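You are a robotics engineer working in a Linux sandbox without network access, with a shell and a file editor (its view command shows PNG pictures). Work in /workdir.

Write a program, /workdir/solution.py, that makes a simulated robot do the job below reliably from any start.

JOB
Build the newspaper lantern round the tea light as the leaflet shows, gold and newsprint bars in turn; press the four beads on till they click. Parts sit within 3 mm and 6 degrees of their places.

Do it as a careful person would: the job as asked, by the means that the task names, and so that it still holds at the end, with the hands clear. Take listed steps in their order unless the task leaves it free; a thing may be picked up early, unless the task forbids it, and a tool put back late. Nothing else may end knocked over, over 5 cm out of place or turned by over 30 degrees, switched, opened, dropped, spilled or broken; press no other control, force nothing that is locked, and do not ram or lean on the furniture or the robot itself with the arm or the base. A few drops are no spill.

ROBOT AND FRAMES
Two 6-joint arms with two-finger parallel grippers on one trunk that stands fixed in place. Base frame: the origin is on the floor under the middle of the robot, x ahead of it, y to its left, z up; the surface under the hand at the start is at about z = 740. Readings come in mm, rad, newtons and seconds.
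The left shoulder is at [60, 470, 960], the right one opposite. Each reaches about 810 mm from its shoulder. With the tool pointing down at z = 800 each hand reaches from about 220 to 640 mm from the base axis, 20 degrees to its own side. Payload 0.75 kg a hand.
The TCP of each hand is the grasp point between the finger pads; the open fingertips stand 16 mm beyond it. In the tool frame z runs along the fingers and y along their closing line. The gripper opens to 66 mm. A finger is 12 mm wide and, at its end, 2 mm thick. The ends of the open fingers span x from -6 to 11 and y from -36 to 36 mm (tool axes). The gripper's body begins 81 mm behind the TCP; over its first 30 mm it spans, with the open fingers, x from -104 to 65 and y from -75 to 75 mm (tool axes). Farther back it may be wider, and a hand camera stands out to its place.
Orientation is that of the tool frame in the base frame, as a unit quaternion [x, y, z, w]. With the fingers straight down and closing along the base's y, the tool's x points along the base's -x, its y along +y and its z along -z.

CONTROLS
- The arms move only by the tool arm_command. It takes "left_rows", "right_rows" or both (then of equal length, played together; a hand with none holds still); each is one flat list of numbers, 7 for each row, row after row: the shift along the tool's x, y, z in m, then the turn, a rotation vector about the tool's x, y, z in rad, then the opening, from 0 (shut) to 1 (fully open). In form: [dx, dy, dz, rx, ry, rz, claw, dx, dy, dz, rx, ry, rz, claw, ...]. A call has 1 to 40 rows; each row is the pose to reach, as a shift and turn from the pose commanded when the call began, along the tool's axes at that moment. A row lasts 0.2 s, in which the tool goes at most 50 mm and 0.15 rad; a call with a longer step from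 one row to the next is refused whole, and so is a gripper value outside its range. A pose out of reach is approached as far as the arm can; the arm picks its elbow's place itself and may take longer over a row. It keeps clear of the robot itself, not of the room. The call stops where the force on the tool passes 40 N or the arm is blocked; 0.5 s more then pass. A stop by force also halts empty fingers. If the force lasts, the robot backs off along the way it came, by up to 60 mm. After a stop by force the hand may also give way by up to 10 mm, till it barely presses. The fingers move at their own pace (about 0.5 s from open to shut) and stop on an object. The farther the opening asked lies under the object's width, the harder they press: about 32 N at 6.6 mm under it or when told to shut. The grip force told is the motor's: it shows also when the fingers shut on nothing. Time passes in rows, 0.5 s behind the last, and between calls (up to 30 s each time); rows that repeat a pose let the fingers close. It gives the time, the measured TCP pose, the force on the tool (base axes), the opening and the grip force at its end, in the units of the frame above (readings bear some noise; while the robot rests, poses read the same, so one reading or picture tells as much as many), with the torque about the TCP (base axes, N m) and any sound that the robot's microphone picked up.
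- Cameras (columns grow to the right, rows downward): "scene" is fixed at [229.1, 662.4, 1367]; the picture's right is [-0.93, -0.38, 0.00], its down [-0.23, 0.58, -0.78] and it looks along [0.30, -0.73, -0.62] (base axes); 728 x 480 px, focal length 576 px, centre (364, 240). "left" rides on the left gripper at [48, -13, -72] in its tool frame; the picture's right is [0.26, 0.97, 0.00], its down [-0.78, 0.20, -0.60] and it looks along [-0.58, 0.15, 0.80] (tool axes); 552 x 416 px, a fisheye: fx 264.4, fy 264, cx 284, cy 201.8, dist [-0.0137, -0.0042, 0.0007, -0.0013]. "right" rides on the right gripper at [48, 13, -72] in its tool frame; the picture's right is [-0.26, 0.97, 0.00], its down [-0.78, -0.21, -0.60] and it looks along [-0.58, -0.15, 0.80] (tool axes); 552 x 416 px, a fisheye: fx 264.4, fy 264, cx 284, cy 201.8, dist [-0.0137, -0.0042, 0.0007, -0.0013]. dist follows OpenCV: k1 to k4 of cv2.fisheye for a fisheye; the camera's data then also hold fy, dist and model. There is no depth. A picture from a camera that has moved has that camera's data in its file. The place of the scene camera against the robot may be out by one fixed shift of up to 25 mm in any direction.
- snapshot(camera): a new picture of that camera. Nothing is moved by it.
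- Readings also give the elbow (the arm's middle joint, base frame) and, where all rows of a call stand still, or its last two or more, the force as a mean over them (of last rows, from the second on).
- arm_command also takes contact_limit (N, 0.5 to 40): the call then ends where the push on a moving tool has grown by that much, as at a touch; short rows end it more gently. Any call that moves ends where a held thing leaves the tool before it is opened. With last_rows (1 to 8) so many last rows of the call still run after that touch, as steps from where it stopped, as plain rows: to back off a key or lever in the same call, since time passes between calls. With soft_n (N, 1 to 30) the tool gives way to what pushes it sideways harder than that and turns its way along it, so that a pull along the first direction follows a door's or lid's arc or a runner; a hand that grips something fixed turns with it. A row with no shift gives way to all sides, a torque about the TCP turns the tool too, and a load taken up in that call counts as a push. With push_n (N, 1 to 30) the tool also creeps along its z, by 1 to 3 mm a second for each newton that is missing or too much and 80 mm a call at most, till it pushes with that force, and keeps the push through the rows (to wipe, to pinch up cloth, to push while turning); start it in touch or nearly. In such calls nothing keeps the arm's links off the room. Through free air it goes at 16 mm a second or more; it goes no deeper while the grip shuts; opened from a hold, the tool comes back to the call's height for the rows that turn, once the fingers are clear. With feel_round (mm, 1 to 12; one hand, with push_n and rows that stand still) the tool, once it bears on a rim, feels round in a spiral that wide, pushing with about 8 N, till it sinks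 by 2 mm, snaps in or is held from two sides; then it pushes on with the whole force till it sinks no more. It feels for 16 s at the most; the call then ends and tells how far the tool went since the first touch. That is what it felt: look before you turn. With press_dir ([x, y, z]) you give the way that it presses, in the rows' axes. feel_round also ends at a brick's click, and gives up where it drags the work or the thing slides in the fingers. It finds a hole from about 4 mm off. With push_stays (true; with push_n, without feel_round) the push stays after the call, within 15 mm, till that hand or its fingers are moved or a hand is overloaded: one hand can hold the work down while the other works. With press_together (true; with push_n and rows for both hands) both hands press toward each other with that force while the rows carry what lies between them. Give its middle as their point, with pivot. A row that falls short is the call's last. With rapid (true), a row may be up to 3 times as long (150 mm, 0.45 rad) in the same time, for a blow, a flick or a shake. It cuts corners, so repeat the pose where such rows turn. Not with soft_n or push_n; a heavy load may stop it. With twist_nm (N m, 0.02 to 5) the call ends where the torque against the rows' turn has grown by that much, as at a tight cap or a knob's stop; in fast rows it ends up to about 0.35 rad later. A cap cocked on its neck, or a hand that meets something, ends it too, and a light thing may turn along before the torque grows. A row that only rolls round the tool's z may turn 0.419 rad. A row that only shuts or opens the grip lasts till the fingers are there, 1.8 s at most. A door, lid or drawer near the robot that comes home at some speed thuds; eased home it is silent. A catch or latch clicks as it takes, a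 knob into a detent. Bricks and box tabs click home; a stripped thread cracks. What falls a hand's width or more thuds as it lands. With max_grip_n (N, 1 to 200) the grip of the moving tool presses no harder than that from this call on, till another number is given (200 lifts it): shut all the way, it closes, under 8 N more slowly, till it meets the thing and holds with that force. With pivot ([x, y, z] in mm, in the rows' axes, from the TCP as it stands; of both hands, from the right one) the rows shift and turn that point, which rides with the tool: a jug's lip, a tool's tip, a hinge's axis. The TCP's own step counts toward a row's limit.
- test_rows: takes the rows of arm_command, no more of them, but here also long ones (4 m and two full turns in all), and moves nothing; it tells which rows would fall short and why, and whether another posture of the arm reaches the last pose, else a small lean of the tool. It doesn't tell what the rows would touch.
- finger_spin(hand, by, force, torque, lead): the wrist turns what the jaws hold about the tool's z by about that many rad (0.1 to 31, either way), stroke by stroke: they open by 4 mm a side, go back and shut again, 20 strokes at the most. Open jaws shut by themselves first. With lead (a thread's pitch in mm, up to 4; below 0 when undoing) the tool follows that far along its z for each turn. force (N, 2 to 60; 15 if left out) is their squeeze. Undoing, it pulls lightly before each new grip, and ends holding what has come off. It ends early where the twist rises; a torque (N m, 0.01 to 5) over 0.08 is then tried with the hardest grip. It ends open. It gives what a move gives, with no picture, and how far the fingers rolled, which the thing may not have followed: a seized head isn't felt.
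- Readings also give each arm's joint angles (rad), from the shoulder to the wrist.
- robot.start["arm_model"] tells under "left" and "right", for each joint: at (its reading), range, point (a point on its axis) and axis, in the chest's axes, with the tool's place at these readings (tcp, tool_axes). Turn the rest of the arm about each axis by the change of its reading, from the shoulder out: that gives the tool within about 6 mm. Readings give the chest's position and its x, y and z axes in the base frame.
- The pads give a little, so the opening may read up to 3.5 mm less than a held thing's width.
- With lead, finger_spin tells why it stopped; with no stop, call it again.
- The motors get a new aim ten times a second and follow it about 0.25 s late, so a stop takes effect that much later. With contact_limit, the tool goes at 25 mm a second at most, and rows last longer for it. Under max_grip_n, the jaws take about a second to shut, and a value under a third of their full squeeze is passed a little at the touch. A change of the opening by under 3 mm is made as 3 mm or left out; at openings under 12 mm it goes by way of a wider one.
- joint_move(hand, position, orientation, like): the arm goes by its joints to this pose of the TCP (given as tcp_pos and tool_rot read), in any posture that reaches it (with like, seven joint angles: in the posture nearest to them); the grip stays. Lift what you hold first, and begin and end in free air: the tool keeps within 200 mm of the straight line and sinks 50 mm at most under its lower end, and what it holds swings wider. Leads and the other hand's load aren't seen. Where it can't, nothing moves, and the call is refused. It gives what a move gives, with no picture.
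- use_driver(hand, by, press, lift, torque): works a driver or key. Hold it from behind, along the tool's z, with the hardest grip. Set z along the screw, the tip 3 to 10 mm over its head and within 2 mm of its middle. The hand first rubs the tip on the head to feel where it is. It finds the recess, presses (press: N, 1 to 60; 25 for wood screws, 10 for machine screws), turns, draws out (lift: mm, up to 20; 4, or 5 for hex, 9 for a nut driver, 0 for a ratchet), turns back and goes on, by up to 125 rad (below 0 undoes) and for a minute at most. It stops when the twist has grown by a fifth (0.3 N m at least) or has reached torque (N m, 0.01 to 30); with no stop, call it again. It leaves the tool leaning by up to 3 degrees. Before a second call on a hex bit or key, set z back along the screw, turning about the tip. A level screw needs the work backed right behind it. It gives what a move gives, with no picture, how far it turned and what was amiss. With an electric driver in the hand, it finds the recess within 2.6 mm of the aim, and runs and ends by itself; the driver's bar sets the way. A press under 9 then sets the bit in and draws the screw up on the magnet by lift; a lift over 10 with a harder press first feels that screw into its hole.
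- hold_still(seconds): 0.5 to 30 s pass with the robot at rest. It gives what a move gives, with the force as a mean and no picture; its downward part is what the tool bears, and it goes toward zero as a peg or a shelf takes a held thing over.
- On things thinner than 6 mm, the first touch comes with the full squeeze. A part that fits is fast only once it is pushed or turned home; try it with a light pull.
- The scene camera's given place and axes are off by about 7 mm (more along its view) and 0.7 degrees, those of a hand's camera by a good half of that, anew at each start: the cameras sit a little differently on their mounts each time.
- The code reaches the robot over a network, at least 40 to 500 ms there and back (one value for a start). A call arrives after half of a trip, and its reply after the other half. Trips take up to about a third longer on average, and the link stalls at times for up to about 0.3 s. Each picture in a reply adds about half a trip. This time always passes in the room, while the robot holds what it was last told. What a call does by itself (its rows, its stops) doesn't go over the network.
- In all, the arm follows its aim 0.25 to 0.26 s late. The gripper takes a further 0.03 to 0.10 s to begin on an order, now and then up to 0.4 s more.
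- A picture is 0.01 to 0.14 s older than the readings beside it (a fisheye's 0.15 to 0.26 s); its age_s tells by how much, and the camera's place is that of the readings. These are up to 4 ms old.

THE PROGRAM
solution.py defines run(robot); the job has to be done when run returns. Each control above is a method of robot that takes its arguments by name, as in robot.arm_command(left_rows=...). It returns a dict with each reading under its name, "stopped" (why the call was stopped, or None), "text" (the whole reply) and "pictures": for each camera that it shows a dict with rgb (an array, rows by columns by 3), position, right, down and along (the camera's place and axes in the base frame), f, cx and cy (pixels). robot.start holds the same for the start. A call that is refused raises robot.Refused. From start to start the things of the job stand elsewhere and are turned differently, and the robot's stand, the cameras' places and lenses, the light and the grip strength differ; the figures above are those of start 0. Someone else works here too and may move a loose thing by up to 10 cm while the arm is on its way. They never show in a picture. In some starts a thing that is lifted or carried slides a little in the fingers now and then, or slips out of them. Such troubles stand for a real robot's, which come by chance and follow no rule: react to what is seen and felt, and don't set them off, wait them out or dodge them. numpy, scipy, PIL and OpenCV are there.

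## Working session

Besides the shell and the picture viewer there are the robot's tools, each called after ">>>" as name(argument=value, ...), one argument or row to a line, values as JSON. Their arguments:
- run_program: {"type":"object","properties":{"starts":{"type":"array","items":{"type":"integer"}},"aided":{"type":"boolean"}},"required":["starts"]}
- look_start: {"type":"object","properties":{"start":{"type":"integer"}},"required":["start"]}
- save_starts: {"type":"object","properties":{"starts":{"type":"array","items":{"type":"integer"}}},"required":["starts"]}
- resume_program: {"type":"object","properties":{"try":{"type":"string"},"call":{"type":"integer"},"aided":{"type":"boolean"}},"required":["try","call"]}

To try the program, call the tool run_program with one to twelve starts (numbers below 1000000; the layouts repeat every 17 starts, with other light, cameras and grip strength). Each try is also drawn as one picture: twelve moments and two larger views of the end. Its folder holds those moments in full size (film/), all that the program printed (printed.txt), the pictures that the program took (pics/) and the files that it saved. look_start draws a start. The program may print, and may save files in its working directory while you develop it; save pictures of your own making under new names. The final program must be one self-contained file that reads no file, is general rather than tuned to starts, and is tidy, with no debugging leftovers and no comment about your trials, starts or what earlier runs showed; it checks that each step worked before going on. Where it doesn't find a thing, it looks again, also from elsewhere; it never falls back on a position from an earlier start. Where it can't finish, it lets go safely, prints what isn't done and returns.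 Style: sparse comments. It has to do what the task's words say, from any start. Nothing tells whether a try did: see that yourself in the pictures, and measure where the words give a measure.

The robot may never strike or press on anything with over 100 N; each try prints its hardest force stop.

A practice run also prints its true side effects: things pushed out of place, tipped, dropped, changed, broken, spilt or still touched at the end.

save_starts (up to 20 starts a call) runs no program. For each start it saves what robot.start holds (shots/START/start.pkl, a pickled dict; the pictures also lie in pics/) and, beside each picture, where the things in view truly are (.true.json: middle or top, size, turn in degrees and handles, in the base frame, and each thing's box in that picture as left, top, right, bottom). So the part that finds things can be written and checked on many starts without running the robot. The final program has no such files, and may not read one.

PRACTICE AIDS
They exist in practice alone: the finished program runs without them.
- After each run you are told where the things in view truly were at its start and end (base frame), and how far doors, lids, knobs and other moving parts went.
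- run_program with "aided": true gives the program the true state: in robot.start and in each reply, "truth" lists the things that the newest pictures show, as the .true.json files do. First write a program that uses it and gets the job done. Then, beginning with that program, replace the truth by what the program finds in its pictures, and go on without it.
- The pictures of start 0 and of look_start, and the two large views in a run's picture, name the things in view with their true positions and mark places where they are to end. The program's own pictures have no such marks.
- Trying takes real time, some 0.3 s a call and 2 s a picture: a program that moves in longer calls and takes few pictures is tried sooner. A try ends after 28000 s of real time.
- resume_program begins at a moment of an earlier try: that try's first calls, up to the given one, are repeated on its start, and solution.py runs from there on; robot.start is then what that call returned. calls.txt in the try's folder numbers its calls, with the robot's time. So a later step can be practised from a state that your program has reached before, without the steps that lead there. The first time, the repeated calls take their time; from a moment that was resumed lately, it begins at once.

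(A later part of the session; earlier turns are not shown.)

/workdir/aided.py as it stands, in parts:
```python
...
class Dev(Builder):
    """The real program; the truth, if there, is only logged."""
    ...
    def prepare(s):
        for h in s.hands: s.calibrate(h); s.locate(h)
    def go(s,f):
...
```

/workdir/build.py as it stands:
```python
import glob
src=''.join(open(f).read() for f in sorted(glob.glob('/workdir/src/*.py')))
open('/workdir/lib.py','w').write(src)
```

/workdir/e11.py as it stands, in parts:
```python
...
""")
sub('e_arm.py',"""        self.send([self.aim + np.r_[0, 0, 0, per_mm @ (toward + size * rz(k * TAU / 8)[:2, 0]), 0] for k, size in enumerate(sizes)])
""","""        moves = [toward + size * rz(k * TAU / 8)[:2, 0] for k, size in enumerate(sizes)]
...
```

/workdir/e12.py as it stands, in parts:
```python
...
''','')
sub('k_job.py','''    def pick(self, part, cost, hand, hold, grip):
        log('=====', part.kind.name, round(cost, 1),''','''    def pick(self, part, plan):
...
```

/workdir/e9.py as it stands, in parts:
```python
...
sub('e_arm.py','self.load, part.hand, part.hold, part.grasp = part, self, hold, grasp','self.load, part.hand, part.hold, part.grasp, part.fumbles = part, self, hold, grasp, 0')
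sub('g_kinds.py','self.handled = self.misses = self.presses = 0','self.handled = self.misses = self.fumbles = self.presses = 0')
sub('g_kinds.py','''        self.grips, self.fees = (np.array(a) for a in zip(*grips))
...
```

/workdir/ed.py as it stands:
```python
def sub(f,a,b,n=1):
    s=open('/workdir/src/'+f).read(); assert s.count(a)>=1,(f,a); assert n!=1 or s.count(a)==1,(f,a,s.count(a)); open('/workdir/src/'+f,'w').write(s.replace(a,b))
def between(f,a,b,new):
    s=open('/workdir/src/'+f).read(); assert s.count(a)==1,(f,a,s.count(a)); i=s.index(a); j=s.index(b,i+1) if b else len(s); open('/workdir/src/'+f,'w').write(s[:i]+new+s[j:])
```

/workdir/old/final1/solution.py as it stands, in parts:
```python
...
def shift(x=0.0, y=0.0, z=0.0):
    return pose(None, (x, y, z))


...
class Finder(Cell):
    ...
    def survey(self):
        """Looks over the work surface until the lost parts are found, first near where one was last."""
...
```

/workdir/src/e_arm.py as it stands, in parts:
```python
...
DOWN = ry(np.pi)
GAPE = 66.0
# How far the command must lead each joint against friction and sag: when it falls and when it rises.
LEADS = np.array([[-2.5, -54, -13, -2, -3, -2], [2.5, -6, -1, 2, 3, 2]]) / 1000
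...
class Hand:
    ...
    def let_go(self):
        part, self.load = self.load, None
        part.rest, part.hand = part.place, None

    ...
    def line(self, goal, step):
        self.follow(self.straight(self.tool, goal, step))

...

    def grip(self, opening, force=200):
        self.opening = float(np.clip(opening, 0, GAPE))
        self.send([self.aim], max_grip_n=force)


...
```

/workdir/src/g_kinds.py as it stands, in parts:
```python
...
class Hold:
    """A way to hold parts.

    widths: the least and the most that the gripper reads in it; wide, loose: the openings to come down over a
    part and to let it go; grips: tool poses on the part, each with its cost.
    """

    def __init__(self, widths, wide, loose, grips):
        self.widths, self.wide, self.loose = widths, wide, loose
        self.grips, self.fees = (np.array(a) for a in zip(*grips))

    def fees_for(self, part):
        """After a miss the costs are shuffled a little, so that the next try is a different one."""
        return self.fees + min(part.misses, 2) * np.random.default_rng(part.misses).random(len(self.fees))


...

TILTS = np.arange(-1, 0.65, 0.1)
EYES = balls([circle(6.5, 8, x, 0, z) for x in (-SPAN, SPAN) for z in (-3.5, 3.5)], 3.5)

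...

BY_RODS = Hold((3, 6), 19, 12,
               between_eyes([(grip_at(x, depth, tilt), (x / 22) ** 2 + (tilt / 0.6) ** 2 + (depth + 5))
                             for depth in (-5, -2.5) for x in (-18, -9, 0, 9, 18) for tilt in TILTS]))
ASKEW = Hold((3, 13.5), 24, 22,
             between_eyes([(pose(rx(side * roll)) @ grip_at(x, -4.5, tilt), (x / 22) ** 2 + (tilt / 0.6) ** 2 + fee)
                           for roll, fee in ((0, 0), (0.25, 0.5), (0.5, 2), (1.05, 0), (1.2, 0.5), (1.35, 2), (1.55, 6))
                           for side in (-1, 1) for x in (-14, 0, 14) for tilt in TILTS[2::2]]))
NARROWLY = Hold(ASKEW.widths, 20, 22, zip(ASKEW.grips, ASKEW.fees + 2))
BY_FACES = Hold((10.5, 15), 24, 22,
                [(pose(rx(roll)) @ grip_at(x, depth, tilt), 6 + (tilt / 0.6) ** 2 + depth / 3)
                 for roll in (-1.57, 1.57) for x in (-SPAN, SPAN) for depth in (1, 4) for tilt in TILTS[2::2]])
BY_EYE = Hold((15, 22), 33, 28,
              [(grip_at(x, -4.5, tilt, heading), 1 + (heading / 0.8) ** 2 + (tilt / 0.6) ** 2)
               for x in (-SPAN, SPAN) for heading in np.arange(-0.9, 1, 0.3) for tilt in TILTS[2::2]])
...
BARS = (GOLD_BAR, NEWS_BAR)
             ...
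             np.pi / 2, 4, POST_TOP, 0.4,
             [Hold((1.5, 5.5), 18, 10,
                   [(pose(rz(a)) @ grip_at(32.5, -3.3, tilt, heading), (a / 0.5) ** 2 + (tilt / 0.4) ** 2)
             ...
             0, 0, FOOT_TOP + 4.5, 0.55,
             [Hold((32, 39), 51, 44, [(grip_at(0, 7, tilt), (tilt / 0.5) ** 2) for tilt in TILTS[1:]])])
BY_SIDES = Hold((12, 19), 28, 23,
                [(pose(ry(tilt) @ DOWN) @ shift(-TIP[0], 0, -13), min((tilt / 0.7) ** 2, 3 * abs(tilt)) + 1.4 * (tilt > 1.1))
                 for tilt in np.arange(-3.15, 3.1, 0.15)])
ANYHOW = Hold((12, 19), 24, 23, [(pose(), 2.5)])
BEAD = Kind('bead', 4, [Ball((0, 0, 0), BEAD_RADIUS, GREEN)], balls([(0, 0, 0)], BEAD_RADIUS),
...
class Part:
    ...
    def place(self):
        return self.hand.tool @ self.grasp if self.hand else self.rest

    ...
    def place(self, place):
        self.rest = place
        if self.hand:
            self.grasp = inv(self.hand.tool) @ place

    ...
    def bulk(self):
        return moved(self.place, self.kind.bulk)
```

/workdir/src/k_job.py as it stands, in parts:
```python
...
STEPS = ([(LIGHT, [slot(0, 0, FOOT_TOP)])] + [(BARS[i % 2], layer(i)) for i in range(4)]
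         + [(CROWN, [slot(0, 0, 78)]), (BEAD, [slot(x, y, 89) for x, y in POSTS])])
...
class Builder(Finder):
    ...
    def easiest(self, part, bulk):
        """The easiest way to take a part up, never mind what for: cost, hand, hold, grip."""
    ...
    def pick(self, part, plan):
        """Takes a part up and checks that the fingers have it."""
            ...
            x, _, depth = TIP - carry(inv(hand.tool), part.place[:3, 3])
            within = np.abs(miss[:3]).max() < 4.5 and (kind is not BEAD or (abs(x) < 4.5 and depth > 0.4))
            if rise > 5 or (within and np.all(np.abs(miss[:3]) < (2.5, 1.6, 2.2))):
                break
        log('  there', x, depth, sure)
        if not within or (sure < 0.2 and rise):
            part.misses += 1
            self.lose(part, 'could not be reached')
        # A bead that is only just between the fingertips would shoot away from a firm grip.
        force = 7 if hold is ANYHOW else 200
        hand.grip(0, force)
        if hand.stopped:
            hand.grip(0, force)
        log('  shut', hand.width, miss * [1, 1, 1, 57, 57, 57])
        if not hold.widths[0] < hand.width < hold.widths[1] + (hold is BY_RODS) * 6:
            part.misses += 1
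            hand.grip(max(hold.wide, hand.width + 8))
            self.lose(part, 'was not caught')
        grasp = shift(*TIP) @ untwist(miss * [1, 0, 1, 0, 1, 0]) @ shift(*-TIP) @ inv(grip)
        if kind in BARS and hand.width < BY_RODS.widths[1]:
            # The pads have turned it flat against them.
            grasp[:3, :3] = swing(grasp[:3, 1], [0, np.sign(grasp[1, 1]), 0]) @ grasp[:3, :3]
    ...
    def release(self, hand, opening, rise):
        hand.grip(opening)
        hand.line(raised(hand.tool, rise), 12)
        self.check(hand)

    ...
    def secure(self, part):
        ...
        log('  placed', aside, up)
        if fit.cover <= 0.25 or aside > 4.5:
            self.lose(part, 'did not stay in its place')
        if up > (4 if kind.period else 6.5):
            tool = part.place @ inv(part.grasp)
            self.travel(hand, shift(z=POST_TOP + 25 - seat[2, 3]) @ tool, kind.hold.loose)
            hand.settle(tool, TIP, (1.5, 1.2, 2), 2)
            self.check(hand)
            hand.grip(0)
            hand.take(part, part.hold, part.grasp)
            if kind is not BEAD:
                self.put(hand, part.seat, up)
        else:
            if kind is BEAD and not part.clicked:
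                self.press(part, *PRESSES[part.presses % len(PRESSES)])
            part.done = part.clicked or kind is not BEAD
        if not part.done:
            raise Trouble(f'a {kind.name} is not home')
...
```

>>> run_program(
  starts=[59,72,76,91,110,114,103,104,85,95,100,101],
  aided=true,
)

```text
start 59: the program ran to its end; ended at 2 s after 1 calls; force stops 0; side effects: none; picture: runs/040_start59/film.png
truly, at the start (base frame, mm): battery tea light middle [568.0, -209.0, 770.0], turned -47.0 degrees; gold bar middle [363.0, 95.0, 759.0], turned 0.0 degrees; gold bar middle [363.0, -215.0, 759.0], turned 0.0 degrees; newsprint bar middle [381.0, 156.0, 759.0], turned -173.0 degrees; newsprint bar middle [363.0, -165.0, 759.0], turned 0.0 degrees; gold bar middle [384.0, 202.0, 759.0], turned -4.0 degrees; gold bar middle [365.0, -105.0, 759.0], turned 167.0 degrees; newsprint bar middle [333.0, -9.0, 759.0], turned -46.0 degrees; newsprint bar middle [554.0, -298.0, 747.0], turned -176.0 degrees; bangle crown middle [529.0, 163.0, 756.0], turned 86.0 degrees; top bead middle [471.0, -275.0, 760.0], turned -148.0 degrees; top bead middle [431.0, -255.0, 760.0], turned -67.0 degrees; top bead middle [372.0, -260.0, 760.0], turned -163.0 degrees; top bead middle [602.0, -43.0, 748.0], turned -30.0 degrees; lantern foot middle [458.0, -10.0, 797.0], turned -90.0 degrees; blue work board middle [438.0, -10.0, 751.0], turned -90.0 degrees
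truly, at the end (base frame, mm): battery tea light middle [568.0, -209.0, 770.0], turned -47.0 degrees; gold bar middle [363.0, 95.0, 759.0], turned 0.0 degrees; gold bar middle [363.0, -215.0, 759.0], turned 0.0 degrees; newsprint bar middle [381.0, 156.0, 759.0], turned -173.0 degrees; newsprint bar middle [363.0, -165.0, 759.0], turned 0.0 degrees; gold bar middle [384.0, 202.0, 759.0], turned -4.0 degrees; gold bar middle [365.0, -105.0, 759.0], turned 167.0 degrees; newsprint bar middle [333.0, -9.0, 759.0], turned -46.0 degrees; newsprint bar middle [554.0, -298.0, 747.0], turned -176.0 degrees; bangle crown middle [529.0, 163.0, 756.0], turned 86.0 degrees; top bead middle [471.0, -275.0, 760.0], turned -148.0 degrees; top bead middle [431.0, -255.0, 760.0], turned -67.0 degrees; top bead middle [372.0, -260.0, 760.0], turned -163.0 degrees; top bead middle [602.0, -43.0, 748.0], turned -30.0 degrees; lantern foot middle [458.0, -10.0, 797.0], turned -90.0 degrees; blue work board middle [438.0, -10.0, 751.0], turned -90.0 degrees

start 72: the program ran to its end; ended at 2 s after 1 calls; force stops 0; side effects: none; picture: runs/040_start72/film.png
truly, at the start (base frame, mm): battery tea light middle [499.0, -173.0, 770.0], turned -10.0 degrees; gold bar middle [611.0, -37.0, 759.0], turned 81.0 degrees; gold bar middle [413.0, -215.0, 759.0], turned 0.0 degrees; newsprint bar middle [385.0, 95.0, 759.0], turned 159.0 degrees; newsprint bar middle [394.0, -4.0, 759.0], turned -92.0 degrees; gold bar middle [413.0, 195.0, 759.0], turned 0.0 degrees; gold bar middle [390.0, -166.0, 759.0], turned 178.0 degrees; newsprint bar middle [395.0, 273.0, 757.0], turned 13.0 degrees; newsprint bar middle [518.0, -287.0, 758.0], turned -72.0 degrees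; bangle crown middle [558.0, 165.0, 756.0], turned -82.0 degrees; top bead middle [623.0, -284.0, 760.0], turned -38.0 degrees; top bead middle [571.0, -148.0, 760.0], turned 36.0 degrees; top bead middle [351.0, -48.0, 760.0], turned 136.0 degrees; top bead middle [626.0, -125.0, 760.0], turned 145.0 degrees; lantern foot middle [508.0, -10.0, 797.0], turned -90.0 degrees; blue work board middle [488.0, -10.0, 751.0], turned -90.0 degrees
truly, at the end (base frame, mm): battery tea light middle [499.0, -173.0, 770.0], turned -10.0 degrees; gold bar middle [611.0, -37.0, 759.0], turned 81.0 degrees; gold bar middle [413.0, -215.0, 759.0], turned 0.0 degrees; newsprint bar middle [385.0, 95.0, 759.0], turned 159.0 degrees; newsprint bar middle [394.0, -4.0, 759.0], turned -92.0 degrees; gold bar middle [413.0, 195.0, 759.0], turned 0.0 degrees; gold bar middle [390.0, -166.0, 759.0], turned 178.0 degrees; newsprint bar middle [395.0, 273.0, 757.0], turned 13.0 degrees; newsprint bar middle [518.0, -287.0, 758.0], turned -72.0 degrees; bangle crown middle [558.0, 165.0, 756.0], turned -82.0 degrees; top bead middle [623.0, -284.0, 760.0], turned -38.0 degrees; top bead middle [571.0, -148.0, 760.0], turned 36.0 degrees; top bead middle [351.0, -48.0, 760.0], turned 136.0 degrees; top bead middle [626.0, -125.0, 760.0], turned 145.0 degrees; lantern foot middle [508.0, -10.0, 797.0], turned -90.0 degrees; blue work board middle [488.0, -10.0, 751.0], turned -90.0 degrees

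start 76: the program ran to its end; ended at 2 s after 1 calls; force stops 0; side effects: none; picture: runs/040_start76/film.png
truly, at the start (base frame, mm): battery tea light middle [568.0, -209.0, 770.0], turned -47.0 degrees; gold bar middle [363.0, 95.0, 759.0], turned 0.0 degrees; gold bar middle [363.0, -215.0, 759.0], turned 0.0 degrees; newsprint bar middle [381.0, 156.0, 759.0], turned -173.0 degrees; newsprint bar middle [363.0, -165.0, 759.0], turned 0.0 degrees; gold bar middle [384.0, 202.0, 759.0], turned -4.0 degrees; gold bar middle [365.0, -105.0, 759.0], turned 167.0 degrees; newsprint bar middle [333.0, -9.0, 759.0], turned -46.0 degrees; newsprint bar middle [554.0, -298.0, 747.0], turned -176.0 degrees; bangle crown middle [529.0, 163.0, 756.0], turned 86.0 degrees; top bead middle [471.0, -275.0, 760.0], turned -148.0 degrees; top bead middle [431.0, -255.0, 760.0], turned -67.0 degrees; top bead middle [372.0, -260.0, 760.0], turned -163.0 degrees; top bead middle [602.0, -43.0, 748.0], turned -30.0 degrees; lantern foot middle [458.0, -10.0, 797.0], turned -90.0 degrees; blue work board middle [438.0, -10.0, 751.0], turned -90.0 degrees
truly, at the end (base frame, mm): battery tea light middle [568.0, -209.0, 770.0], turned -47.0 degrees; gold bar middle [363.0, 95.0, 759.0], turned 0.0 degrees; gold bar middle [363.0, -215.0, 759.0], turned 0.0 degrees; newsprint bar middle [381.0, 156.0, 759.0], turned -173.0 degrees; newsprint bar middle [363.0, -165.0, 759.0], turned 0.0 degrees; gold bar middle [384.0, 202.0, 759.0], turned -4.0 degrees; gold bar middle [365.0, -105.0, 759.0], turned 167.0 degrees; newsprint bar middle [333.0, -9.0, 759.0], turned -46.0 degrees; newsprint bar middle [554.0, -298.0, 747.0], turned -176.0 degrees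; bangle crown middle [529.0, 163.0, 756.0], turned 86.0 degrees; top bead middle [471.0, -275.0, 760.0], turned -148.0 degrees; top bead middle [431.0, -255.0, 760.0], turned -67.0 degrees; top bead middle [372.0, -260.0, 760.0], turned -163.0 degrees; top bead middle [602.0, -43.0, 748.0], turned -30.0 degrees; lantern foot middle [458.0, -10.0, 797.0], turned -90.0 degrees; blue work board middle [438.0, -10.0, 751.0], turned -90.0 degrees

start 91: the program ran to its end; ended at 2 s after 1 calls; force stops 0; side effects: none; picture: runs/040_start91/film.png
truly, at the start (base frame, mm): battery tea light middle [485.0, -176.0, 770.0], turned -15.0 degrees; gold bar middle [359.0, 132.0, 759.0], turned -178.0 degrees; gold bar middle [314.0, -257.0, 759.0], turned -91.0 degrees; newsprint bar middle [363.0, 95.0, 759.0], turned 0.0 degrees; newsprint bar middle [554.0, -57.0, 759.0], turned -76.0 degrees; gold bar middle [599.0, 99.0, 750.0], turned -90.0 degrees; gold bar middle [331.0, -84.0, 759.0], turned -153.0 degrees; newsprint bar middle [511.0, 227.0, 757.0], turned 62.0 degrees; newsprint bar middle [457.0, -347.0, 756.0], turned -164.0 degrees; bangle crown middle [485.0, 90.0, 756.0], turned 7.0 degrees; top bead middle [332.0, -355.0, 748.0], turned -136.0 degrees; top bead middle [441.0, -248.0, 760.0], turned -58.0 degrees; top bead middle [322.0, -174.0, 760.0], turned 110.0 degrees; top bead middle [571.0, -282.0, 760.0], turned 75.0 degrees; lantern foot middle [458.0, -60.0, 797.0], turned -90.0 degrees; blue work board middle [438.0, -60.0, 751.0], turned -90.0 degrees
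truly, at the end (base frame, mm): battery tea light middle [485.0, -176.0, 770.0], turned -15.0 degrees; gold bar middle [359.0, 132.0, 759.0], turned -178.0 degrees; gold bar middle [314.0, -257.0, 759.0], turned -91.0 degrees; newsprint bar middle [363.0, 95.0, 759.0], turned 0.0 degrees; newsprint bar middle [554.0, -57.0, 759.0], turned -76.0 degrees; gold bar middle [599.0, 99.0, 750.0], turned -90.0 degrees; gold bar middle [331.0, -84.0, 759.0], turned -153.0 degrees; newsprint bar middle [511.0, 227.0, 757.0], turned 62.0 degrees; newsprint bar middle [457.0, -347.0, 756.0], turned -164.0 degrees; bangle crown middle [485.0, 90.0, 756.0], turned 7.0 degrees; top bead middle [332.0, -355.0, 748.0], turned -136.0 degrees; top bead middle [441.0, -248.0, 760.0], turned -58.0 degrees; top bead middle [322.0, -174.0, 760.0], turned 110.0 degrees; top bead middle [571.0, -282.0, 760.0], turned 75.0 degrees; lantern foot middle [458.0, -60.0, 797.0], turned -90.0 degrees; blue work board middle [438.0, -60.0, 751.0], turned -90.0 degrees

start 110: the program ran to its end; ended at 2 s after 1 calls; force stops 0; side effects: none; picture: runs/040_start110/film.png
truly, at the start (base frame, mm): battery tea light middle [568.0, -209.0, 770.0], turned -47.0 degrees; gold bar middle [363.0, 95.0, 759.0], turned 0.0 degrees; gold bar middle [363.0, -215.0, 759.0], turned 0.0 degrees; newsprint bar middle [381.0, 156.0, 759.0], turned -173.0 degrees; newsprint bar middle [363.0, -165.0, 759.0], turned 0.0 degrees; gold bar middle [384.0, 202.0, 759.0], turned -4.0 degrees; gold bar middle [365.0, -105.0, 759.0], turned 167.0 degrees; newsprint bar middle [333.0, -9.0, 759.0], turned -46.0 degrees; newsprint bar middle [554.0, -298.0, 747.0], turned -176.0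 degrees; bangle crown middle [529.0, 163.0, 756.0], turned 86.0 degrees; top bead middle [471.0, -275.0, 760.0], turned -148.0 degrees; top bead middle [431.0, -255.0, 760.0], turned -67.0 degrees; top bead middle [372.0, -260.0, 760.0], turned -163.0 degrees; top bead middle [602.0, -43.0, 748.0], turned -30.0 degrees; lantern foot middle [458.0, -10.0, 797.0], turned -90.0 degrees; blue work board middle [438.0, -10.0, 751.0], turned -90.0 degrees
truly, at the end (base frame, mm): battery tea light middle [568.0, -209.0, 770.0], turned -47.0 degrees; gold bar middle [363.0, 95.0, 759.0], turned 0.0 degrees; gold bar middle [363.0, -215.0, 759.0], turned 0.0 degrees; newsprint bar middle [381.0, 156.0, 759.0], turned -173.0 degrees; newsprint bar middle [363.0, -165.0, 759.0], turned 0.0 degrees; gold bar middle [384.0, 202.0, 759.0], turned -4.0 degrees; gold bar middle [365.0, -105.0, 759.0], turned 167.0 degrees; newsprint bar middle [333.0, -9.0, 759.0], turned -46.0 degrees; newsprint bar middle [554.0, -298.0, 747.0], turned -176.0 degrees; bangle crown middle [529.0, 163.0, 756.0], turned 86.0 degrees; top bead middle [471.0, -275.0, 760.0], turned -148.0 degrees; top bead middle [431.0, -255.0, 760.0], turned -67.0 degrees; top bead middle [372.0, -260.0, 760.0], turned -163.0 degrees; top bead middle [602.0, -43.0, 748.0], turned -30.0 degrees; lantern foot middle [458.0, -10.0, 797.0], turned -90.0 degrees; blue work board middle [438.0, -10.0, 751.0], turned -90.0 degrees

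start 114: the program ran to its end; ended at 2 s after 1 calls; force stops 0; side effects: none; picture: runs/040_start114/film.png
truly, at the start (base frame, mm): battery tea light middle [377.0, 84.0, 770.0], turned -82.0 degrees; gold bar middle [373.0, -27.0, 759.0], turned 93.0 degrees; gold bar middle [307.0, -264.0, 758.0], turned 94.0 degrees; newsprint bar middle [549.0, -21.0, 759.0], turned 81.0 degrees; newsprint bar middle [488.0, -164.0, 759.0], turned 56.0 degrees; gold bar middle [356.0, 264.0, 758.0], turned 142.0 degrees; gold bar middle [329.0, -50.0, 759.0], turned 85.0 degrees; newsprint bar middle [517.0, 284.0, 750.0], turned 179.0 degrees; newsprint bar middle [413.0, -299.0, 756.0], turned -122.0 degrees; bangle crown middle [496.0, 141.0, 756.0], turned 6.0 degrees; top bead middle [494.0, -302.0, 748.0], turned -29.0 degrees; top bead middle [354.0, -300.0, 748.0], turned 116.0 degrees; top bead middle [399.0, -127.0, 760.0], turned -123.0 degrees; top bead middle [548.0, -286.0, 760.0], turned -104.0 degrees; lantern foot middle [458.0, -10.0, 797.0], turned -90.0 degrees; blue work board middle [438.0, -10.0, 751.0], turned -90.0 degrees
truly, at the end (base frame, mm): battery tea light middle [377.0, 84.0, 770.0], turned -82.0 degrees; gold bar middle [373.0, -27.0, 759.0], turned 93.0 degrees; gold bar middle [307.0, -264.0, 758.0], turned 94.0 degrees; newsprint bar middle [549.0, -21.0, 759.0], turned 81.0 degrees; newsprint bar middle [488.0, -164.0, 759.0], turned 56.0 degrees; gold bar middle [356.0, 264.0, 758.0], turned 142.0 degrees; gold bar middle [329.0, -50.0, 759.0], turned 85.0 degrees; newsprint bar middle [517.0, 284.0, 750.0], turned 179.0 degrees; newsprint bar middle [413.0, -299.0, 756.0], turned -122.0 degrees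; bangle crown middle [496.0, 141.0, 756.0], turned 6.0 degrees; top bead middle [494.0, -302.0, 748.0], turned -29.0 degrees; top bead middle [354.0, -300.0, 748.0], turned 116.0 degrees; top bead middle [399.0, -127.0, 760.0], turned -123.0 degrees; top bead middle [548.0, -286.0, 760.0], turned -104.0 degrees; lantern foot middle [458.0, -10.0, 797.0], turned -90.0 degrees; blue work board middle [438.0, -10.0, 751.0], turned -90.0 degrees

start 103: the program ran to its end; ended at 2 s after 1 calls; force stops 0; side effects: none; picture: runs/040_start103/film.png
truly, at the start (base frame, mm): battery tea light middle [556.0, -286.0, 770.0], turned 99.0 degrees; gold bar middle [363.0, 45.0, 759.0], turned 0.0 degrees; gold bar middle [363.0, -265.0, 759.0], turned 0.0 degrees; newsprint bar middle [305.0, -56.0, 759.0], turned 87.0 degrees; newsprint bar middle [551.0, -186.0, 759.0], turned -108.0 degrees; gold bar middle [363.0, 145.0, 759.0], turned 0.0 degrees; gold bar middle [348.0, -182.0, 759.0], turned 46.0 degrees; newsprint bar middle [404.0, 208.0, 759.0], turned 8.0 degrees; newsprint bar middle [346.0, -312.0, 759.0], turned -178.0 degrees; bangle crown middle [525.0, 126.0, 756.0], turned 3.0 degrees; top bead middle [418.0, 82.0, 760.0], turned -53.0 degrees; top bead middle [509.0, -324.0, 760.0], turned 16.0 degrees; top bead middle [566.0, -376.0, 748.0], turned -6.0 degrees; top bead middle [587.0, -83.0, 748.0], turned -126.0 degrees; lantern foot middle [458.0, -60.0, 797.0], turned -90.0 degrees; blue work board middle [438.0, -60.0, 751.0], turned -90.0 degrees
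truly, at the end (base frame, mm): battery tea light middle [556.0, -286.0, 770.0], turned 99.0 degrees; gold bar middle [363.0, 45.0, 759.0], turned 0.0 degrees; gold bar middle [363.0, -265.0, 759.0], turned 0.0 degrees; newsprint bar middle [305.0, -56.0, 759.0], turned 87.0 degrees; newsprint bar middle [551.0, -186.0, 759.0], turned -108.0 degrees; gold bar middle [363.0, 145.0, 759.0], turned 0.0 degrees; gold bar middle [348.0, -182.0, 759.0], turned 46.0 degrees; newsprint bar middle [404.0, 208.0, 759.0], turned 8.0 degrees; newsprint bar middle [346.0, -312.0, 759.0], turned -178.0 degrees; bangle crown middle [525.0, 126.0, 756.0], turned 3.0 degrees; top bead middle [418.0, 82.0, 760.0], turned -53.0 degrees; top bead middle [509.0, -324.0, 760.0], turned 16.0 degrees; top bead middle [566.0, -376.0, 748.0], turned -6.0 degrees; top bead middle [587.0, -83.0, 748.0], turned -126.0 degrees; lantern foot middle [458.0, -60.0, 797.0], turned -90.0 degrees; blue work board middle [438.0, -60.0, 751.0], turned -90.0 degrees

start 104: the program ran to its end; ended at 2 s after 1 calls; force stops 0; side effects: none; picture: runs/040_start104/film.png
truly, at the start (base frame, mm): battery tea light middle [516.0, -111.0, 770.0], turned 99.0 degrees; gold bar middle [395.0, -21.0, 759.0], turned 84.0 degrees; gold bar middle [453.0, -222.0, 759.0], turned -20.0 degrees; newsprint bar middle [413.0, 145.0, 759.0], turned 0.0 degrees; newsprint bar middle [413.0, -165.0, 759.0], turned 0.0 degrees; gold bar middle [536.0, 283.0, 755.0], turned 141.0 degrees; gold bar middle [413.0, -115.0, 759.0], turned 0.0 degrees; newsprint bar middle [374.0, 235.0, 759.0], turned -59.0 degrees; newsprint bar middle [435.0, -288.0, 759.0], turned 167.0 degrees; bangle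 crown middle [569.0, 131.0, 756.0], turned 167.0 degrees; top bead middle [610.0, -308.0, 748.0], turned -139.0 degrees; top bead middle [596.0, -134.0, 760.0], turned 33.0 degrees; top bead middle [619.0, -211.0, 760.0], turned -10.0 degrees; top bead middle [585.0, -222.0, 760.0], turned 170.0 degrees; lantern foot middle [508.0, -10.0, 797.0], turned -90.0 degrees; blue work board middle [488.0, -10.0, 751.0], turned -90.0 degrees
truly, at the end (base frame, mm): battery tea light middle [516.0, -111.0, 770.0], turned 99.0 degrees; gold bar middle [395.0, -21.0, 759.0], turned 84.0 degrees; gold bar middle [453.0, -222.0, 759.0], turned -20.0 degrees; newsprint bar middle [413.0, 145.0, 759.0], turned 0.0 degrees; newsprint bar middle [413.0, -165.0, 759.0], turned 0.0 degrees; gold bar middle [536.0, 283.0, 755.0], turned 141.0 degrees; gold bar middle [413.0, -115.0, 759.0], turned 0.0 degrees; newsprint bar middle [374.0, 235.0, 759.0], turned -59.0 degrees; newsprint bar middle [435.0, -288.0, 759.0], turned 167.0 degrees; bangle crown middle [569.0, 131.0, 756.0], turned 167.0 degrees; top bead middle [610.0, -308.0, 748.0], turned -139.0 degrees; top bead middle [596.0, -134.0, 760.0], turned 33.0 degrees; top bead middle [619.0, -211.0, 760.0], turned -10.0 degrees; top bead middle [585.0, -222.0, 760.0], turned 170.0 degrees; lantern foot middle [508.0, -10.0, 797.0], turned -90.0 degrees; blue work board middle [488.0, -10.0, 751.0], turned -90.0 degrees

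start 85: the program ran to its end; ended at 2 s after 1 calls; force stops 0; side effects: none; picture: runs/040_start85/film.png
truly, at the start (base frame, mm): battery tea light middle [367.0, 43.0, 770.0], turned -70.0 degrees; gold bar middle [474.0, 137.0, 759.0], turned 159.0 degrees; gold bar middle [420.0, -28.0, 759.0], turned 85.0 degrees; newsprint bar middle [573.0, 123.0, 759.0], turned 114.0 degrees; newsprint bar middle [413.0, -165.0, 759.0], turned 0.0 degrees; gold bar middle [413.0, 195.0, 759.0], turned 0.0 degrees; gold bar middle [413.0, -115.0, 759.0], turned 0.0 degrees; newsprint bar middle [416.0, 274.0, 757.0], turned 139.0 degrees; newsprint bar middle [413.0, -265.0, 759.0], turned 0.0 degrees; bangle crown middle [541.0, 243.0, 756.0], turned -94.0 degrees; top bead middle [564.0, -287.0, 760.0], turned 38.0 degrees; top bead middle [351.0, -33.0, 760.0], turned 141.0 degrees; top bead middle [621.0, -203.0, 760.0], turned -69.0 degrees; top bead middle [616.0, -151.0, 760.0], turned -47.0 degrees; lantern foot middle [508.0, -10.0, 797.0], turned -90.0 degrees; blue work board middle [488.0, -10.0, 751.0], turned -90.0 degrees
truly, at the end (base frame, mm): battery tea light middle [367.0, 43.0, 770.0], turned -70.0 degrees; gold bar middle [474.0, 137.0, 759.0], turned 159.0 degrees; gold bar middle [420.0, -28.0, 759.0], turned 85.0 degrees; newsprint bar middle [573.0, 123.0, 759.0], turned 114.0 degrees; newsprint bar middle [413.0, -165.0, 759.0], turned 0.0 degrees; gold bar middle [413.0, 195.0, 759.0], turned 0.0 degrees; gold bar middle [413.0, -115.0, 759.0], turned 0.0 degrees; newsprint bar middle [416.0, 274.0, 757.0], turned 139.0 degrees; newsprint bar middle [413.0, -265.0, 759.0], turned 0.0 degrees; bangle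 crown middle [541.0, 243.0, 756.0], turned -94.0 degrees; top bead middle [564.0, -287.0, 760.0], turned 38.0 degrees; top bead middle [351.0, -33.0, 760.0], turned 141.0 degrees; top bead middle [621.0, -203.0, 760.0], turned -69.0 degrees; top bead middle [616.0, -151.0, 760.0], turned -47.0 degrees; lantern foot middle [508.0, -10.0, 797.0], turned -90.0 degrees; blue work board middle [488.0, -10.0, 751.0], turned -90.0 degrees

start 95: the program ran to its end; ended at 2 s after 1 calls; force stops 0; side effects: none; picture: runs/040_start95/film.png
truly, at the start (base frame, mm): battery tea light middle [491.0, -217.0, 770.0], turned 28.0 degrees; gold bar middle [302.0, 65.0, 759.0], turned -64.0 degrees; gold bar middle [313.0, -315.0, 759.0], turned 0.0 degrees; newsprint bar middle [300.0, -125.0, 759.0], turned 58.0 degrees; newsprint bar middle [434.0, -350.0, 759.0], turned 94.0 degrees; gold bar middle [408.0, 49.0, 759.0], turned -164.0 degrees; gold bar middle [313.0, -215.0, 759.0], turned 0.0 degrees; newsprint bar middle [329.0, 176.0, 756.0], turned 170.0 degrees; newsprint bar middle [326.0, -369.0, 759.0], turned 16.0 degrees; bangle crown middle [458.0, 169.0, 756.0], turned -164.0 degrees; top bead middle [522.0, -366.0, 760.0], turned 168.0 degrees; top bead middle [470.0, -385.0, 760.0], turned -163.0 degrees; top bead middle [388.0, -17.0, 760.0], turned -25.0 degrees; top bead middle [430.0, -271.0, 760.0], turned 107.0 degrees; lantern foot middle [408.0, -110.0, 797.0], turned -90.0 degrees; blue work board middle [388.0, -110.0, 751.0], turned -90.0 degrees
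truly, at the end (base frame, mm): battery tea light middle [491.0, -217.0, 770.0], turned 28.0 degrees; gold bar middle [302.0, 65.0, 759.0], turned -64.0 degrees; gold bar middle [313.0, -315.0, 759.0], turned 0.0 degrees; newsprint bar middle [300.0, -125.0, 759.0], turned 58.0 degrees; newsprint bar middle [434.0, -350.0, 759.0], turned 94.0 degrees; gold bar middle [408.0, 49.0, 759.0], turned -164.0 degrees; gold bar middle [313.0, -215.0, 759.0], turned 0.0 degrees; newsprint bar middle [329.0, 176.0, 756.0], turned 170.0 degrees; newsprint bar middle [326.0, -369.0, 759.0], turned 16.0 degrees; bangle crown middle [458.0, 169.0, 756.0], turned -164.0 degrees; top bead middle [522.0, -366.0, 760.0], turned 168.0 degrees; top bead middle [470.0, -385.0, 760.0], turned -163.0 degrees; top bead middle [388.0, -17.0, 760.0], turned -25.0 degrees; top bead middle [430.0, -271.0, 760.0], turned 107.0 degrees; lantern foot middle [408.0, -110.0, 797.0], turned -90.0 degrees; blue work board middle [388.0, -110.0, 751.0], turned -90.0 degrees

start 100: the program ran to its end; ended at 2 s after 1 calls; force stops 0; side effects: none; picture: runs/040_start100/film.png
truly, at the start (base frame, mm): battery tea light middle [605.0, -219.0, 770.0], turned 12.0 degrees; gold bar middle [413.0, 95.0, 759.0], turned 0.0 degrees; gold bar middle [413.0, -215.0, 759.0], turned 0.0 degrees; newsprint bar middle [420.0, 151.0, 759.0], turned 9.0 degrees; newsprint bar middle [412.0, -37.0, 759.0], turned 87.0 degrees; gold bar middle [413.0, 195.0, 759.0], turned 0.0 degrees; gold bar middle [419.0, -144.0, 759.0], turned -174.0 degrees; newsprint bar middle [413.0, 245.0, 759.0], turned 0.0 degrees; newsprint bar middle [413.0, -265.0, 759.0], turned 0.0 degrees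; bangle crown middle [581.0, 182.0, 756.0], turned -88.0 degrees; top bead middle [618.0, -85.0, 760.0], turned -167.0 degrees; top bead middle [377.0, -77.0, 760.0], turned -100.0 degrees; top bead middle [406.0, -304.0, 748.0], turned -126.0 degrees; top bead middle [625.0, 79.0, 760.0], turned 46.0 degrees; lantern foot middle [508.0, -10.0, 797.0], turned -90.0 degrees; blue work board middle [488.0, -10.0, 751.0], turned -90.0 degrees
truly, at the end (base frame, mm): battery tea light middle [605.0, -219.0, 770.0], turned 12.0 degrees; gold bar middle [413.0, 95.0, 759.0], turned 0.0 degrees; gold bar middle [413.0, -215.0, 759.0], turned 0.0 degrees; newsprint bar middle [420.0, 151.0, 759.0], turned 9.0 degrees; newsprint bar middle [412.0, -37.0, 759.0], turned 87.0 degrees; gold bar middle [413.0, 195.0, 759.0], turned 0.0 degrees; gold bar middle [419.0, -144.0, 759.0], turned -174.0 degrees; newsprint bar middle [413.0, 245.0, 759.0], turned 0.0 degrees; newsprint bar middle [413.0, -265.0, 759.0], turned 0.0 degrees; bangle crown middle [581.0, 182.0, 756.0], turned -88.0 degrees; top bead middle [618.0, -85.0, 760.0], turned -167.0 degrees; top bead middle [377.0, -77.0, 760.0], turned -100.0 degrees; top bead middle [406.0, -304.0, 748.0], turned -126.0 degrees; top bead middle [625.0, 79.0, 760.0], turned 46.0 degrees; lantern foot middle [508.0, -10.0, 797.0], turned -90.0 degrees; blue work board middle [488.0, -10.0, 751.0], turned -90.0 degrees

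start 101: the program ran to its end; ended at 2 s after 1 calls; force stops 0; side effects: none; picture: runs/040_start101/film.png
truly, at the start (base frame, mm): battery tea light middle [407.0, 117.0, 770.0], turned 20.0 degrees; gold bar middle [557.0, 279.0, 754.0], turned 4.0 degrees; gold bar middle [470.0, -296.0, 757.0], turned 95.0 degrees; newsprint bar middle [412.0, 188.0, 759.0], turned -173.0 degrees; newsprint bar middle [413.0, -165.0, 759.0], turned 0.0 degrees; gold bar middle [380.0, 54.0, 759.0], turned -170.0 degrees; gold bar middle [503.0, -149.0, 759.0], turned -75.0 degrees; newsprint bar middle [407.0, 277.0, 754.0], turned 8.0 degrees; newsprint bar middle [370.0, -292.0, 758.0], turned 140.0 degrees; bangle crown middle [581.0, 134.0, 756.0], turned 72.0 degrees; top bead middle [624.0, -71.0, 760.0], turned 86.0 degrees; top bead middle [578.0, -122.0, 760.0], turned -67.0 degrees; top bead middle [357.0, -34.0, 760.0], turned -47.0 degrees; top bead middle [552.0, -251.0, 760.0], turned -54.0 degrees; lantern foot middle [508.0, -10.0, 797.0], turned -90.0 degrees; blue work board middle [488.0, -10.0, 751.0], turned -90.0 degrees
truly, at the end (base frame, mm): battery tea light middle [407.0, 117.0, 770.0], turned 20.0 degrees; gold bar middle [557.0, 279.0, 754.0], turned 4.0 degrees; gold bar middle [470.0, -296.0, 757.0], turned 95.0 degrees; newsprint bar middle [412.0, 188.0, 759.0], turned -173.0 degrees; newsprint bar middle [413.0, -165.0, 759.0], turned 0.0 degrees; gold bar middle [380.0, 54.0, 759.0], turned -170.0 degrees; gold bar middle [503.0, -149.0, 759.0], turned -75.0 degrees; newsprint bar middle [407.0, 277.0, 754.0], turned 8.0 degrees; newsprint bar middle [370.0, -292.0, 758.0], turned 140.0 degrees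; bangle crown middle [581.0, 134.0, 756.0], turned 72.0 degrees; top bead middle [624.0, -71.0, 760.0], turned 86.0 degrees; top bead middle [578.0, -122.0, 760.0], turned -67.0 degrees; top bead middle [357.0, -34.0, 760.0], turned -47.0 degrees; top bead middle [552.0, -251.0, 760.0], turned -54.0 degrees; lantern foot middle [508.0, -10.0, 797.0], turned -90.0 degrees; blue work board middle [488.0, -10.0, 751.0], turned -90.0 degrees
```

```bash
cd /workdir; for r in runs/040_*; do echo -n "$(basename $r | cut -c10-): $(cat $r/f.txt); "; done; echo; grep -A40 "bar [0-9.]* \(left\|right\) 2 " runs/034_start72/log.txt runs/031_start59/log.txt runs/037_start110/log.txt | grep -E "=====|shut" | cut -c1-200
```

```text
100: 18.0 17.2; 101: 20.7 21.2; 103: 25.9 25.7; 104: 26.2 23.6; 110: 22.7 23.8; 114: 16.4 17.6; 59: 22.6 22.6; 72: 25.8 25.6; 76: 19.1 18.5; 85: 17.6 17.4; 91: 19.0 18.7; 95: 19.6 20.7; 
runs/034_start72/log.txt:===== gold bar 10.1 right 2 [102.3  -26.8    7.    -0.     0.     1.43] [-42.     0.    -1.73  -0.09  -0.6   -0.29]
runs/034_start72/log.txt-  shut 16.5 [-2.01  0.06  0.58  0.62 -0.42  0.73]
runs/034_start72/log.txt-===== gold bar 6.7 right 0 [-71.2  -94.     7.    -0.     0.     2.99] [18.   -0.   -1.16  1.37 -0.    2.83]
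runs/034_start72/log.txt-  shut 11.5 [-0.08  0.72 -0.65  0.05 -0.03 -0.08]
runs/031_start59/log.txt:===== newsprint bar 8.1 right 2 [  95.2  -289.2    -5.     -0.      0.      0.08] [42.    0.   -3.53 -0.   -0.2  -0.  ]
runs/031_start59/log.txt-  shut 17.0 [-1.44  1.    1.42 -0.28 -0.51 -0.13]
runs/031_start59/log.txt-===== newsprint bar 0.4 left 0 [-120.    -26.8     7.     -0.      0.      1.58] [ 0.   -0.   -3.55  0.47 -0.    3.11]
runs/031_start59/log.txt-  shut 4.4 [-0.1   0.27 -0.3   0.44 -0.29 -0.17]
runs/037_start110/log.txt:===== newsprint bar 8.1 right 2 [  96.   -290.     -5.     -0.      0.      0.08] [42.    0.   -3.53 -0.   -0.2  -0.  ]
runs/037_start110/log.txt-  shut 16.8 [-1.09 -0.03 -0.04 -0.    0.21  0.05]
runs/037_start110/log.txt-===== newsprint bar 0.4 left 0 [-120.    -28.      7.     -0.      0.      1.59] [ 0.   -0.   -3.55  0.47 -0.    3.11]
runs/037_start110/log.txt-  shut 4.3 [ 0.45 -1.12  1.13 -0.09  0.02 -0.85]
```

```bash
cd /workdir; cat > e13.py <<'E'
from ed import *
sub('g_kinds.py','''    part and to let it go; grips: tool poses on the part, each with its cost.
    """

    def __init__(self, widths, wide, loose, grips):
        self.widths, self.wide, self.loose = widths, wide, loose
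''','''    part and to let it go; force: the hardest squeeze; grips: tool poses on the part, each with its cost.
    """

    def __init__(self, widths, wide, loose, force, grips):
        self.widths, self.wide, self.loose, self.force = widths, wide, loose, force
''')
sub('g_kinds.py','BY_RODS = Hold((3, 6), 19, 12,','BY_RODS = Hold((3, 6), 19, 12, PAPER_GRIP,')
sub('g_kinds.py','ASKEW = Hold((3, 13.5), 24, 22,','ASKEW = Hold((3, 13.5), 24, 22, PAPER_GRIP,')
sub('g_kinds.py','Hold(ASKEW.widths, 20, 22, zip','Hold(ASKEW.widths, 20, 22, PAPER_GRIP, zip')
sub('g_kinds.py','Hold((10.5, 15), 24, 22,','Hold((10.5, 15), 24, 22, EYE_GRIP,')
sub('g_kinds.py','Hold((15, 22), 33, 28,','Hold((15, 22), 33, 28, EYE_GRIP,')
sub('g_kinds.py','Hold((1.5, 5.5), 18, 10,','Hold((1.5, 5.5), 18, 10, FULL_GRIP,')
sub('g_kinds.py','Hold((32, 39), 51, 44, [','Hold((32, 39), 51, 44, FULL_GRIP, [')
sub('g_kinds.py','BY_SIDES = Hold((12, 19), 28, 23,','BY_SIDES = Hold((12, 19), 28, 23, FULL_GRIP,')
sub('g_kinds.py','ANYHOW = Hold((12, 19), 24, 23, [','# A bead that is only just between the fingertips would shoot away from a firm grip.\nANYHOW = Hold((12, 19), 24, 23, 7, [')
sub('g_kinds.py','TILTS = np.arange(-1, 0.65, 0.1)\n','PAPER_GRIP, EYE_GRIP = 23, 16  # a harder squeeze may crush rolled paper\nTILTS = np.arange(-1, 0.65, 0.1)\n')
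sub('e_arm.py','GAPE = 66.0\n','GAPE, FULL_GRIP = 66.0, 200\n')
sub('e_arm.py','def grip(self, opening, force=200):','def grip(self, opening, force=FULL_GRIP):')
sub('k_job.py','''        # A bead that is only just between the fingertips would shoot away from a firm grip.
        force = 7 if hold is ANYHOW else 200
        hand.grip(0, force)
        if hand.stopped:
            hand.grip(0, force)
''','''        hand.grip(0, hold.force)
        if hand.stopped:
            hand.grip(0, hold.force)
''')
sub('k_job.py','            hand.grip(0)\n','            hand.grip(0, part.hold.force)\n')
E
python e13.py; python build.py; cat > x_eye.py <<'E'
import sys; sys.path.insert(0,'/workdir')
from aided import *
def run(robot):
    b=Dev(robot)
    def job():
        b.prepare(); b.survey()
        todo=[(BY_EYE,16,(65,117)),(BY_EYE,23,(71,-204)),(BY_EYE,28,(-119,176)),(BY_RODS,200,(-95,105)),(BY_RODS,23,(-85,-103))]
        for hold,force,xy in todo:
            try:
                part=min([p for p in b.parts if p.kind in BARS],key=lambda p:np.linalg.norm(p.place[:2,3]-xy))
                keep=part.kind.holds; part.kind.holds=(hold,); hold.force=force
                plan=b.easiest(part,b.bulk()); part.kind.holds=keep
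                part.goal=STEPS[4][1][0]; t=b.robot.t
                b.pick(part,plan); h=part.hand
                r=b.robot.hold_still(seconds=0.5); print(xy,'eye' if hold is BY_EYE else 'rods',force,'width',h.width,'force',r[h.name+'_grip_force'])
                h.line(plan[3].copy() if 0 else shift(z=-41)@h.tool,10); h.let_go(); b.release(h,hold.loose,45)
            except Trouble as t: print(t)
    b.leave=lambda:None
    b.go(job)
E
cp x_eye.py solution.py
```

```text
(no output)
```

>>> run_program(
  starts=[200,30],
  aided=true,
)

```text
start 200: the program ran to its end; ended at 174 s after 100 calls; force stops 0; side effects: none; picture: runs/041_start200/film.png
truly, at the start (base frame, mm): battery tea light middle [483.0, -274.0, 770.0], turned -103.0 degrees; gold bar middle [413.0, 95.0, 759.0], turned 0.0 degrees; gold bar middle [450.0, -203.0, 759.0], turned -178.0 degrees; newsprint bar middle [573.0, 107.0, 759.0], turned -163.0 degrees; newsprint bar middle [579.0, -214.0, 759.0], turned 81.0 degrees; gold bar middle [389.0, 166.0, 759.0], turned -152.0 degrees; gold bar middle [423.0, -113.0, 759.0], turned 173.0 degrees; newsprint bar middle [403.0, 276.0, 756.0], turned 29.0 degrees; newsprint bar middle [578.0, -314.0, 750.0], turned 179.0 degrees; bangle crown middle [573.0, 251.0, 756.0], turned -111.0 degrees; top bead middle [560.0, -117.0, 760.0], turned -35.0 degrees; top bead middle [433.0, -275.0, 760.0], turned 47.0 degrees; top bead middle [416.0, -12.0, 760.0], turned -97.0 degrees; top bead middle [381.0, -240.0, 760.0], turned 74.0 degrees; lantern foot middle [508.0, -10.0, 797.0], turned -90.0 degrees; blue work board middle [488.0, -10.0, 751.0], turned -90.0 degrees
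truly, at the end (base frame, mm): battery tea light middle [483.0, -274.0, 770.0], turned -103.0 degrees; gold bar middle [412.0, 98.0, 759.0], turned 0.0 degrees; gold bar middle [450.0, -203.0, 759.0], turned -178.0 degrees; newsprint bar middle [577.0, 103.0, 759.0], turned -163.0 degrees; newsprint bar middle [576.0, -214.0, 759.0], turned 86.0 degrees; gold bar middle [391.0, 164.0, 759.0], turned -152.0 degrees; gold bar middle [422.0, -110.0, 759.0], turned 173.0 degrees; newsprint bar middle [403.0, 276.0, 756.0], turned 29.0 degrees; newsprint bar middle [578.0, -314.0, 750.0], turned 179.0 degrees; bangle crown middle [573.0, 251.0, 756.0], turned -111.0 degrees; top bead middle [560.0, -117.0, 760.0], turned -35.0 degrees; top bead middle [433.0, -275.0, 760.0], turned 47.0 degrees; top bead middle [416.0, -12.0, 760.0], turned -97.0 degrees; top bead middle [381.0, -240.0, 760.0], turned 74.0 degrees; blue work board middle [488.0, -10.0, 751.0], turned -90.0 degrees; lantern foot middle [508.0, -10.0, 797.0], turned -90.0 degrees
(65, 117) eye 16 width 18.1 force 13.4
(71, -204) eye 23 width 17.4 force 19.8
(-119, 176) eye 28 width 17.9 force 23.8
(-95, 105) rods 200 width 4.8 force 33.3
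(-85, -103) rods 23 width 5.0 force 20.3
END ok sim 174 real 283 []

start 30: the program ran to its end; ended at 161 s after 89 calls; force stops 0; side effects: none; picture: runs/041_start30/film.png
truly, at the start (base frame, mm): battery tea light middle [483.0, -274.0, 770.0], turned -103.0 degrees; gold bar middle [413.0, 95.0, 759.0], turned 0.0 degrees; gold bar middle [450.0, -203.0, 759.0], turned -178.0 degrees; newsprint bar middle [573.0, 107.0, 759.0], turned -163.0 degrees; newsprint bar middle [579.0, -214.0, 759.0], turned 81.0 degrees; gold bar middle [389.0, 166.0, 759.0], turned -152.0 degrees; gold bar middle [423.0, -113.0, 759.0], turned 173.0 degrees; newsprint bar middle [403.0, 276.0, 756.0], turned 29.0 degrees; newsprint bar middle [578.0, -314.0, 750.0], turned 179.0 degrees; bangle crown middle [573.0, 251.0, 756.0], turned -111.0 degrees; top bead middle [560.0, -117.0, 760.0], turned -35.0 degrees; top bead middle [433.0, -275.0, 760.0], turned 47.0 degrees; top bead middle [416.0, -12.0, 760.0], turned -97.0 degrees; top bead middle [381.0, -240.0, 760.0], turned 74.0 degrees; lantern foot middle [508.0, -10.0, 797.0], turned -90.0 degrees; blue work board middle [488.0, -10.0, 751.0], turned -90.0 degrees
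truly, at the end (base frame, mm): battery tea light middle [483.0, -274.0, 770.0], turned -103.0 degrees; gold bar middle [413.0, 94.0, 759.0], turned 0.0 degrees; gold bar middle [450.0, -203.0, 759.0], turned -178.0 degrees; newsprint bar middle [573.0, 108.0, 759.0], turned -159.0 degrees; newsprint bar middle [579.0, -216.0, 759.0], turned 81.0 degrees; gold bar middle [388.0, 165.0, 759.0], turned -154.0 degrees; gold bar middle [423.0, -111.0, 759.0], turned 173.0 degrees; newsprint bar middle [403.0, 276.0, 756.0], turned 29.0 degrees; newsprint bar middle [578.0, -314.0, 750.0], turned 179.0 degrees; bangle crown middle [573.0, 251.0, 756.0], turned -111.0 degrees; top bead middle [560.0, -117.0, 760.0], turned -35.0 degrees; top bead middle [433.0, -275.0, 760.0], turned 47.0 degrees; top bead middle [416.0, -12.0, 760.0], turned -97.0 degrees; top bead middle [381.0, -240.0, 760.0], turned 74.0 degrees; blue work board middle [488.0, -10.0, 751.0], turned -90.0 degrees; lantern foot middle [508.0, -10.0, 797.0], turned -90.0 degrees
(65, 117) eye 16 width 17.8 force 13.7
(71, -204) eye 23 width 18.6 force 19.9
(-119, 176) eye 28 width 17.8 force 24.2
(-95, 105) rods 200 width 4.8 force 33.5
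(-85, -103) rods 23 width 5.0 force 20.1
END ok sim 161 real 258 []
```

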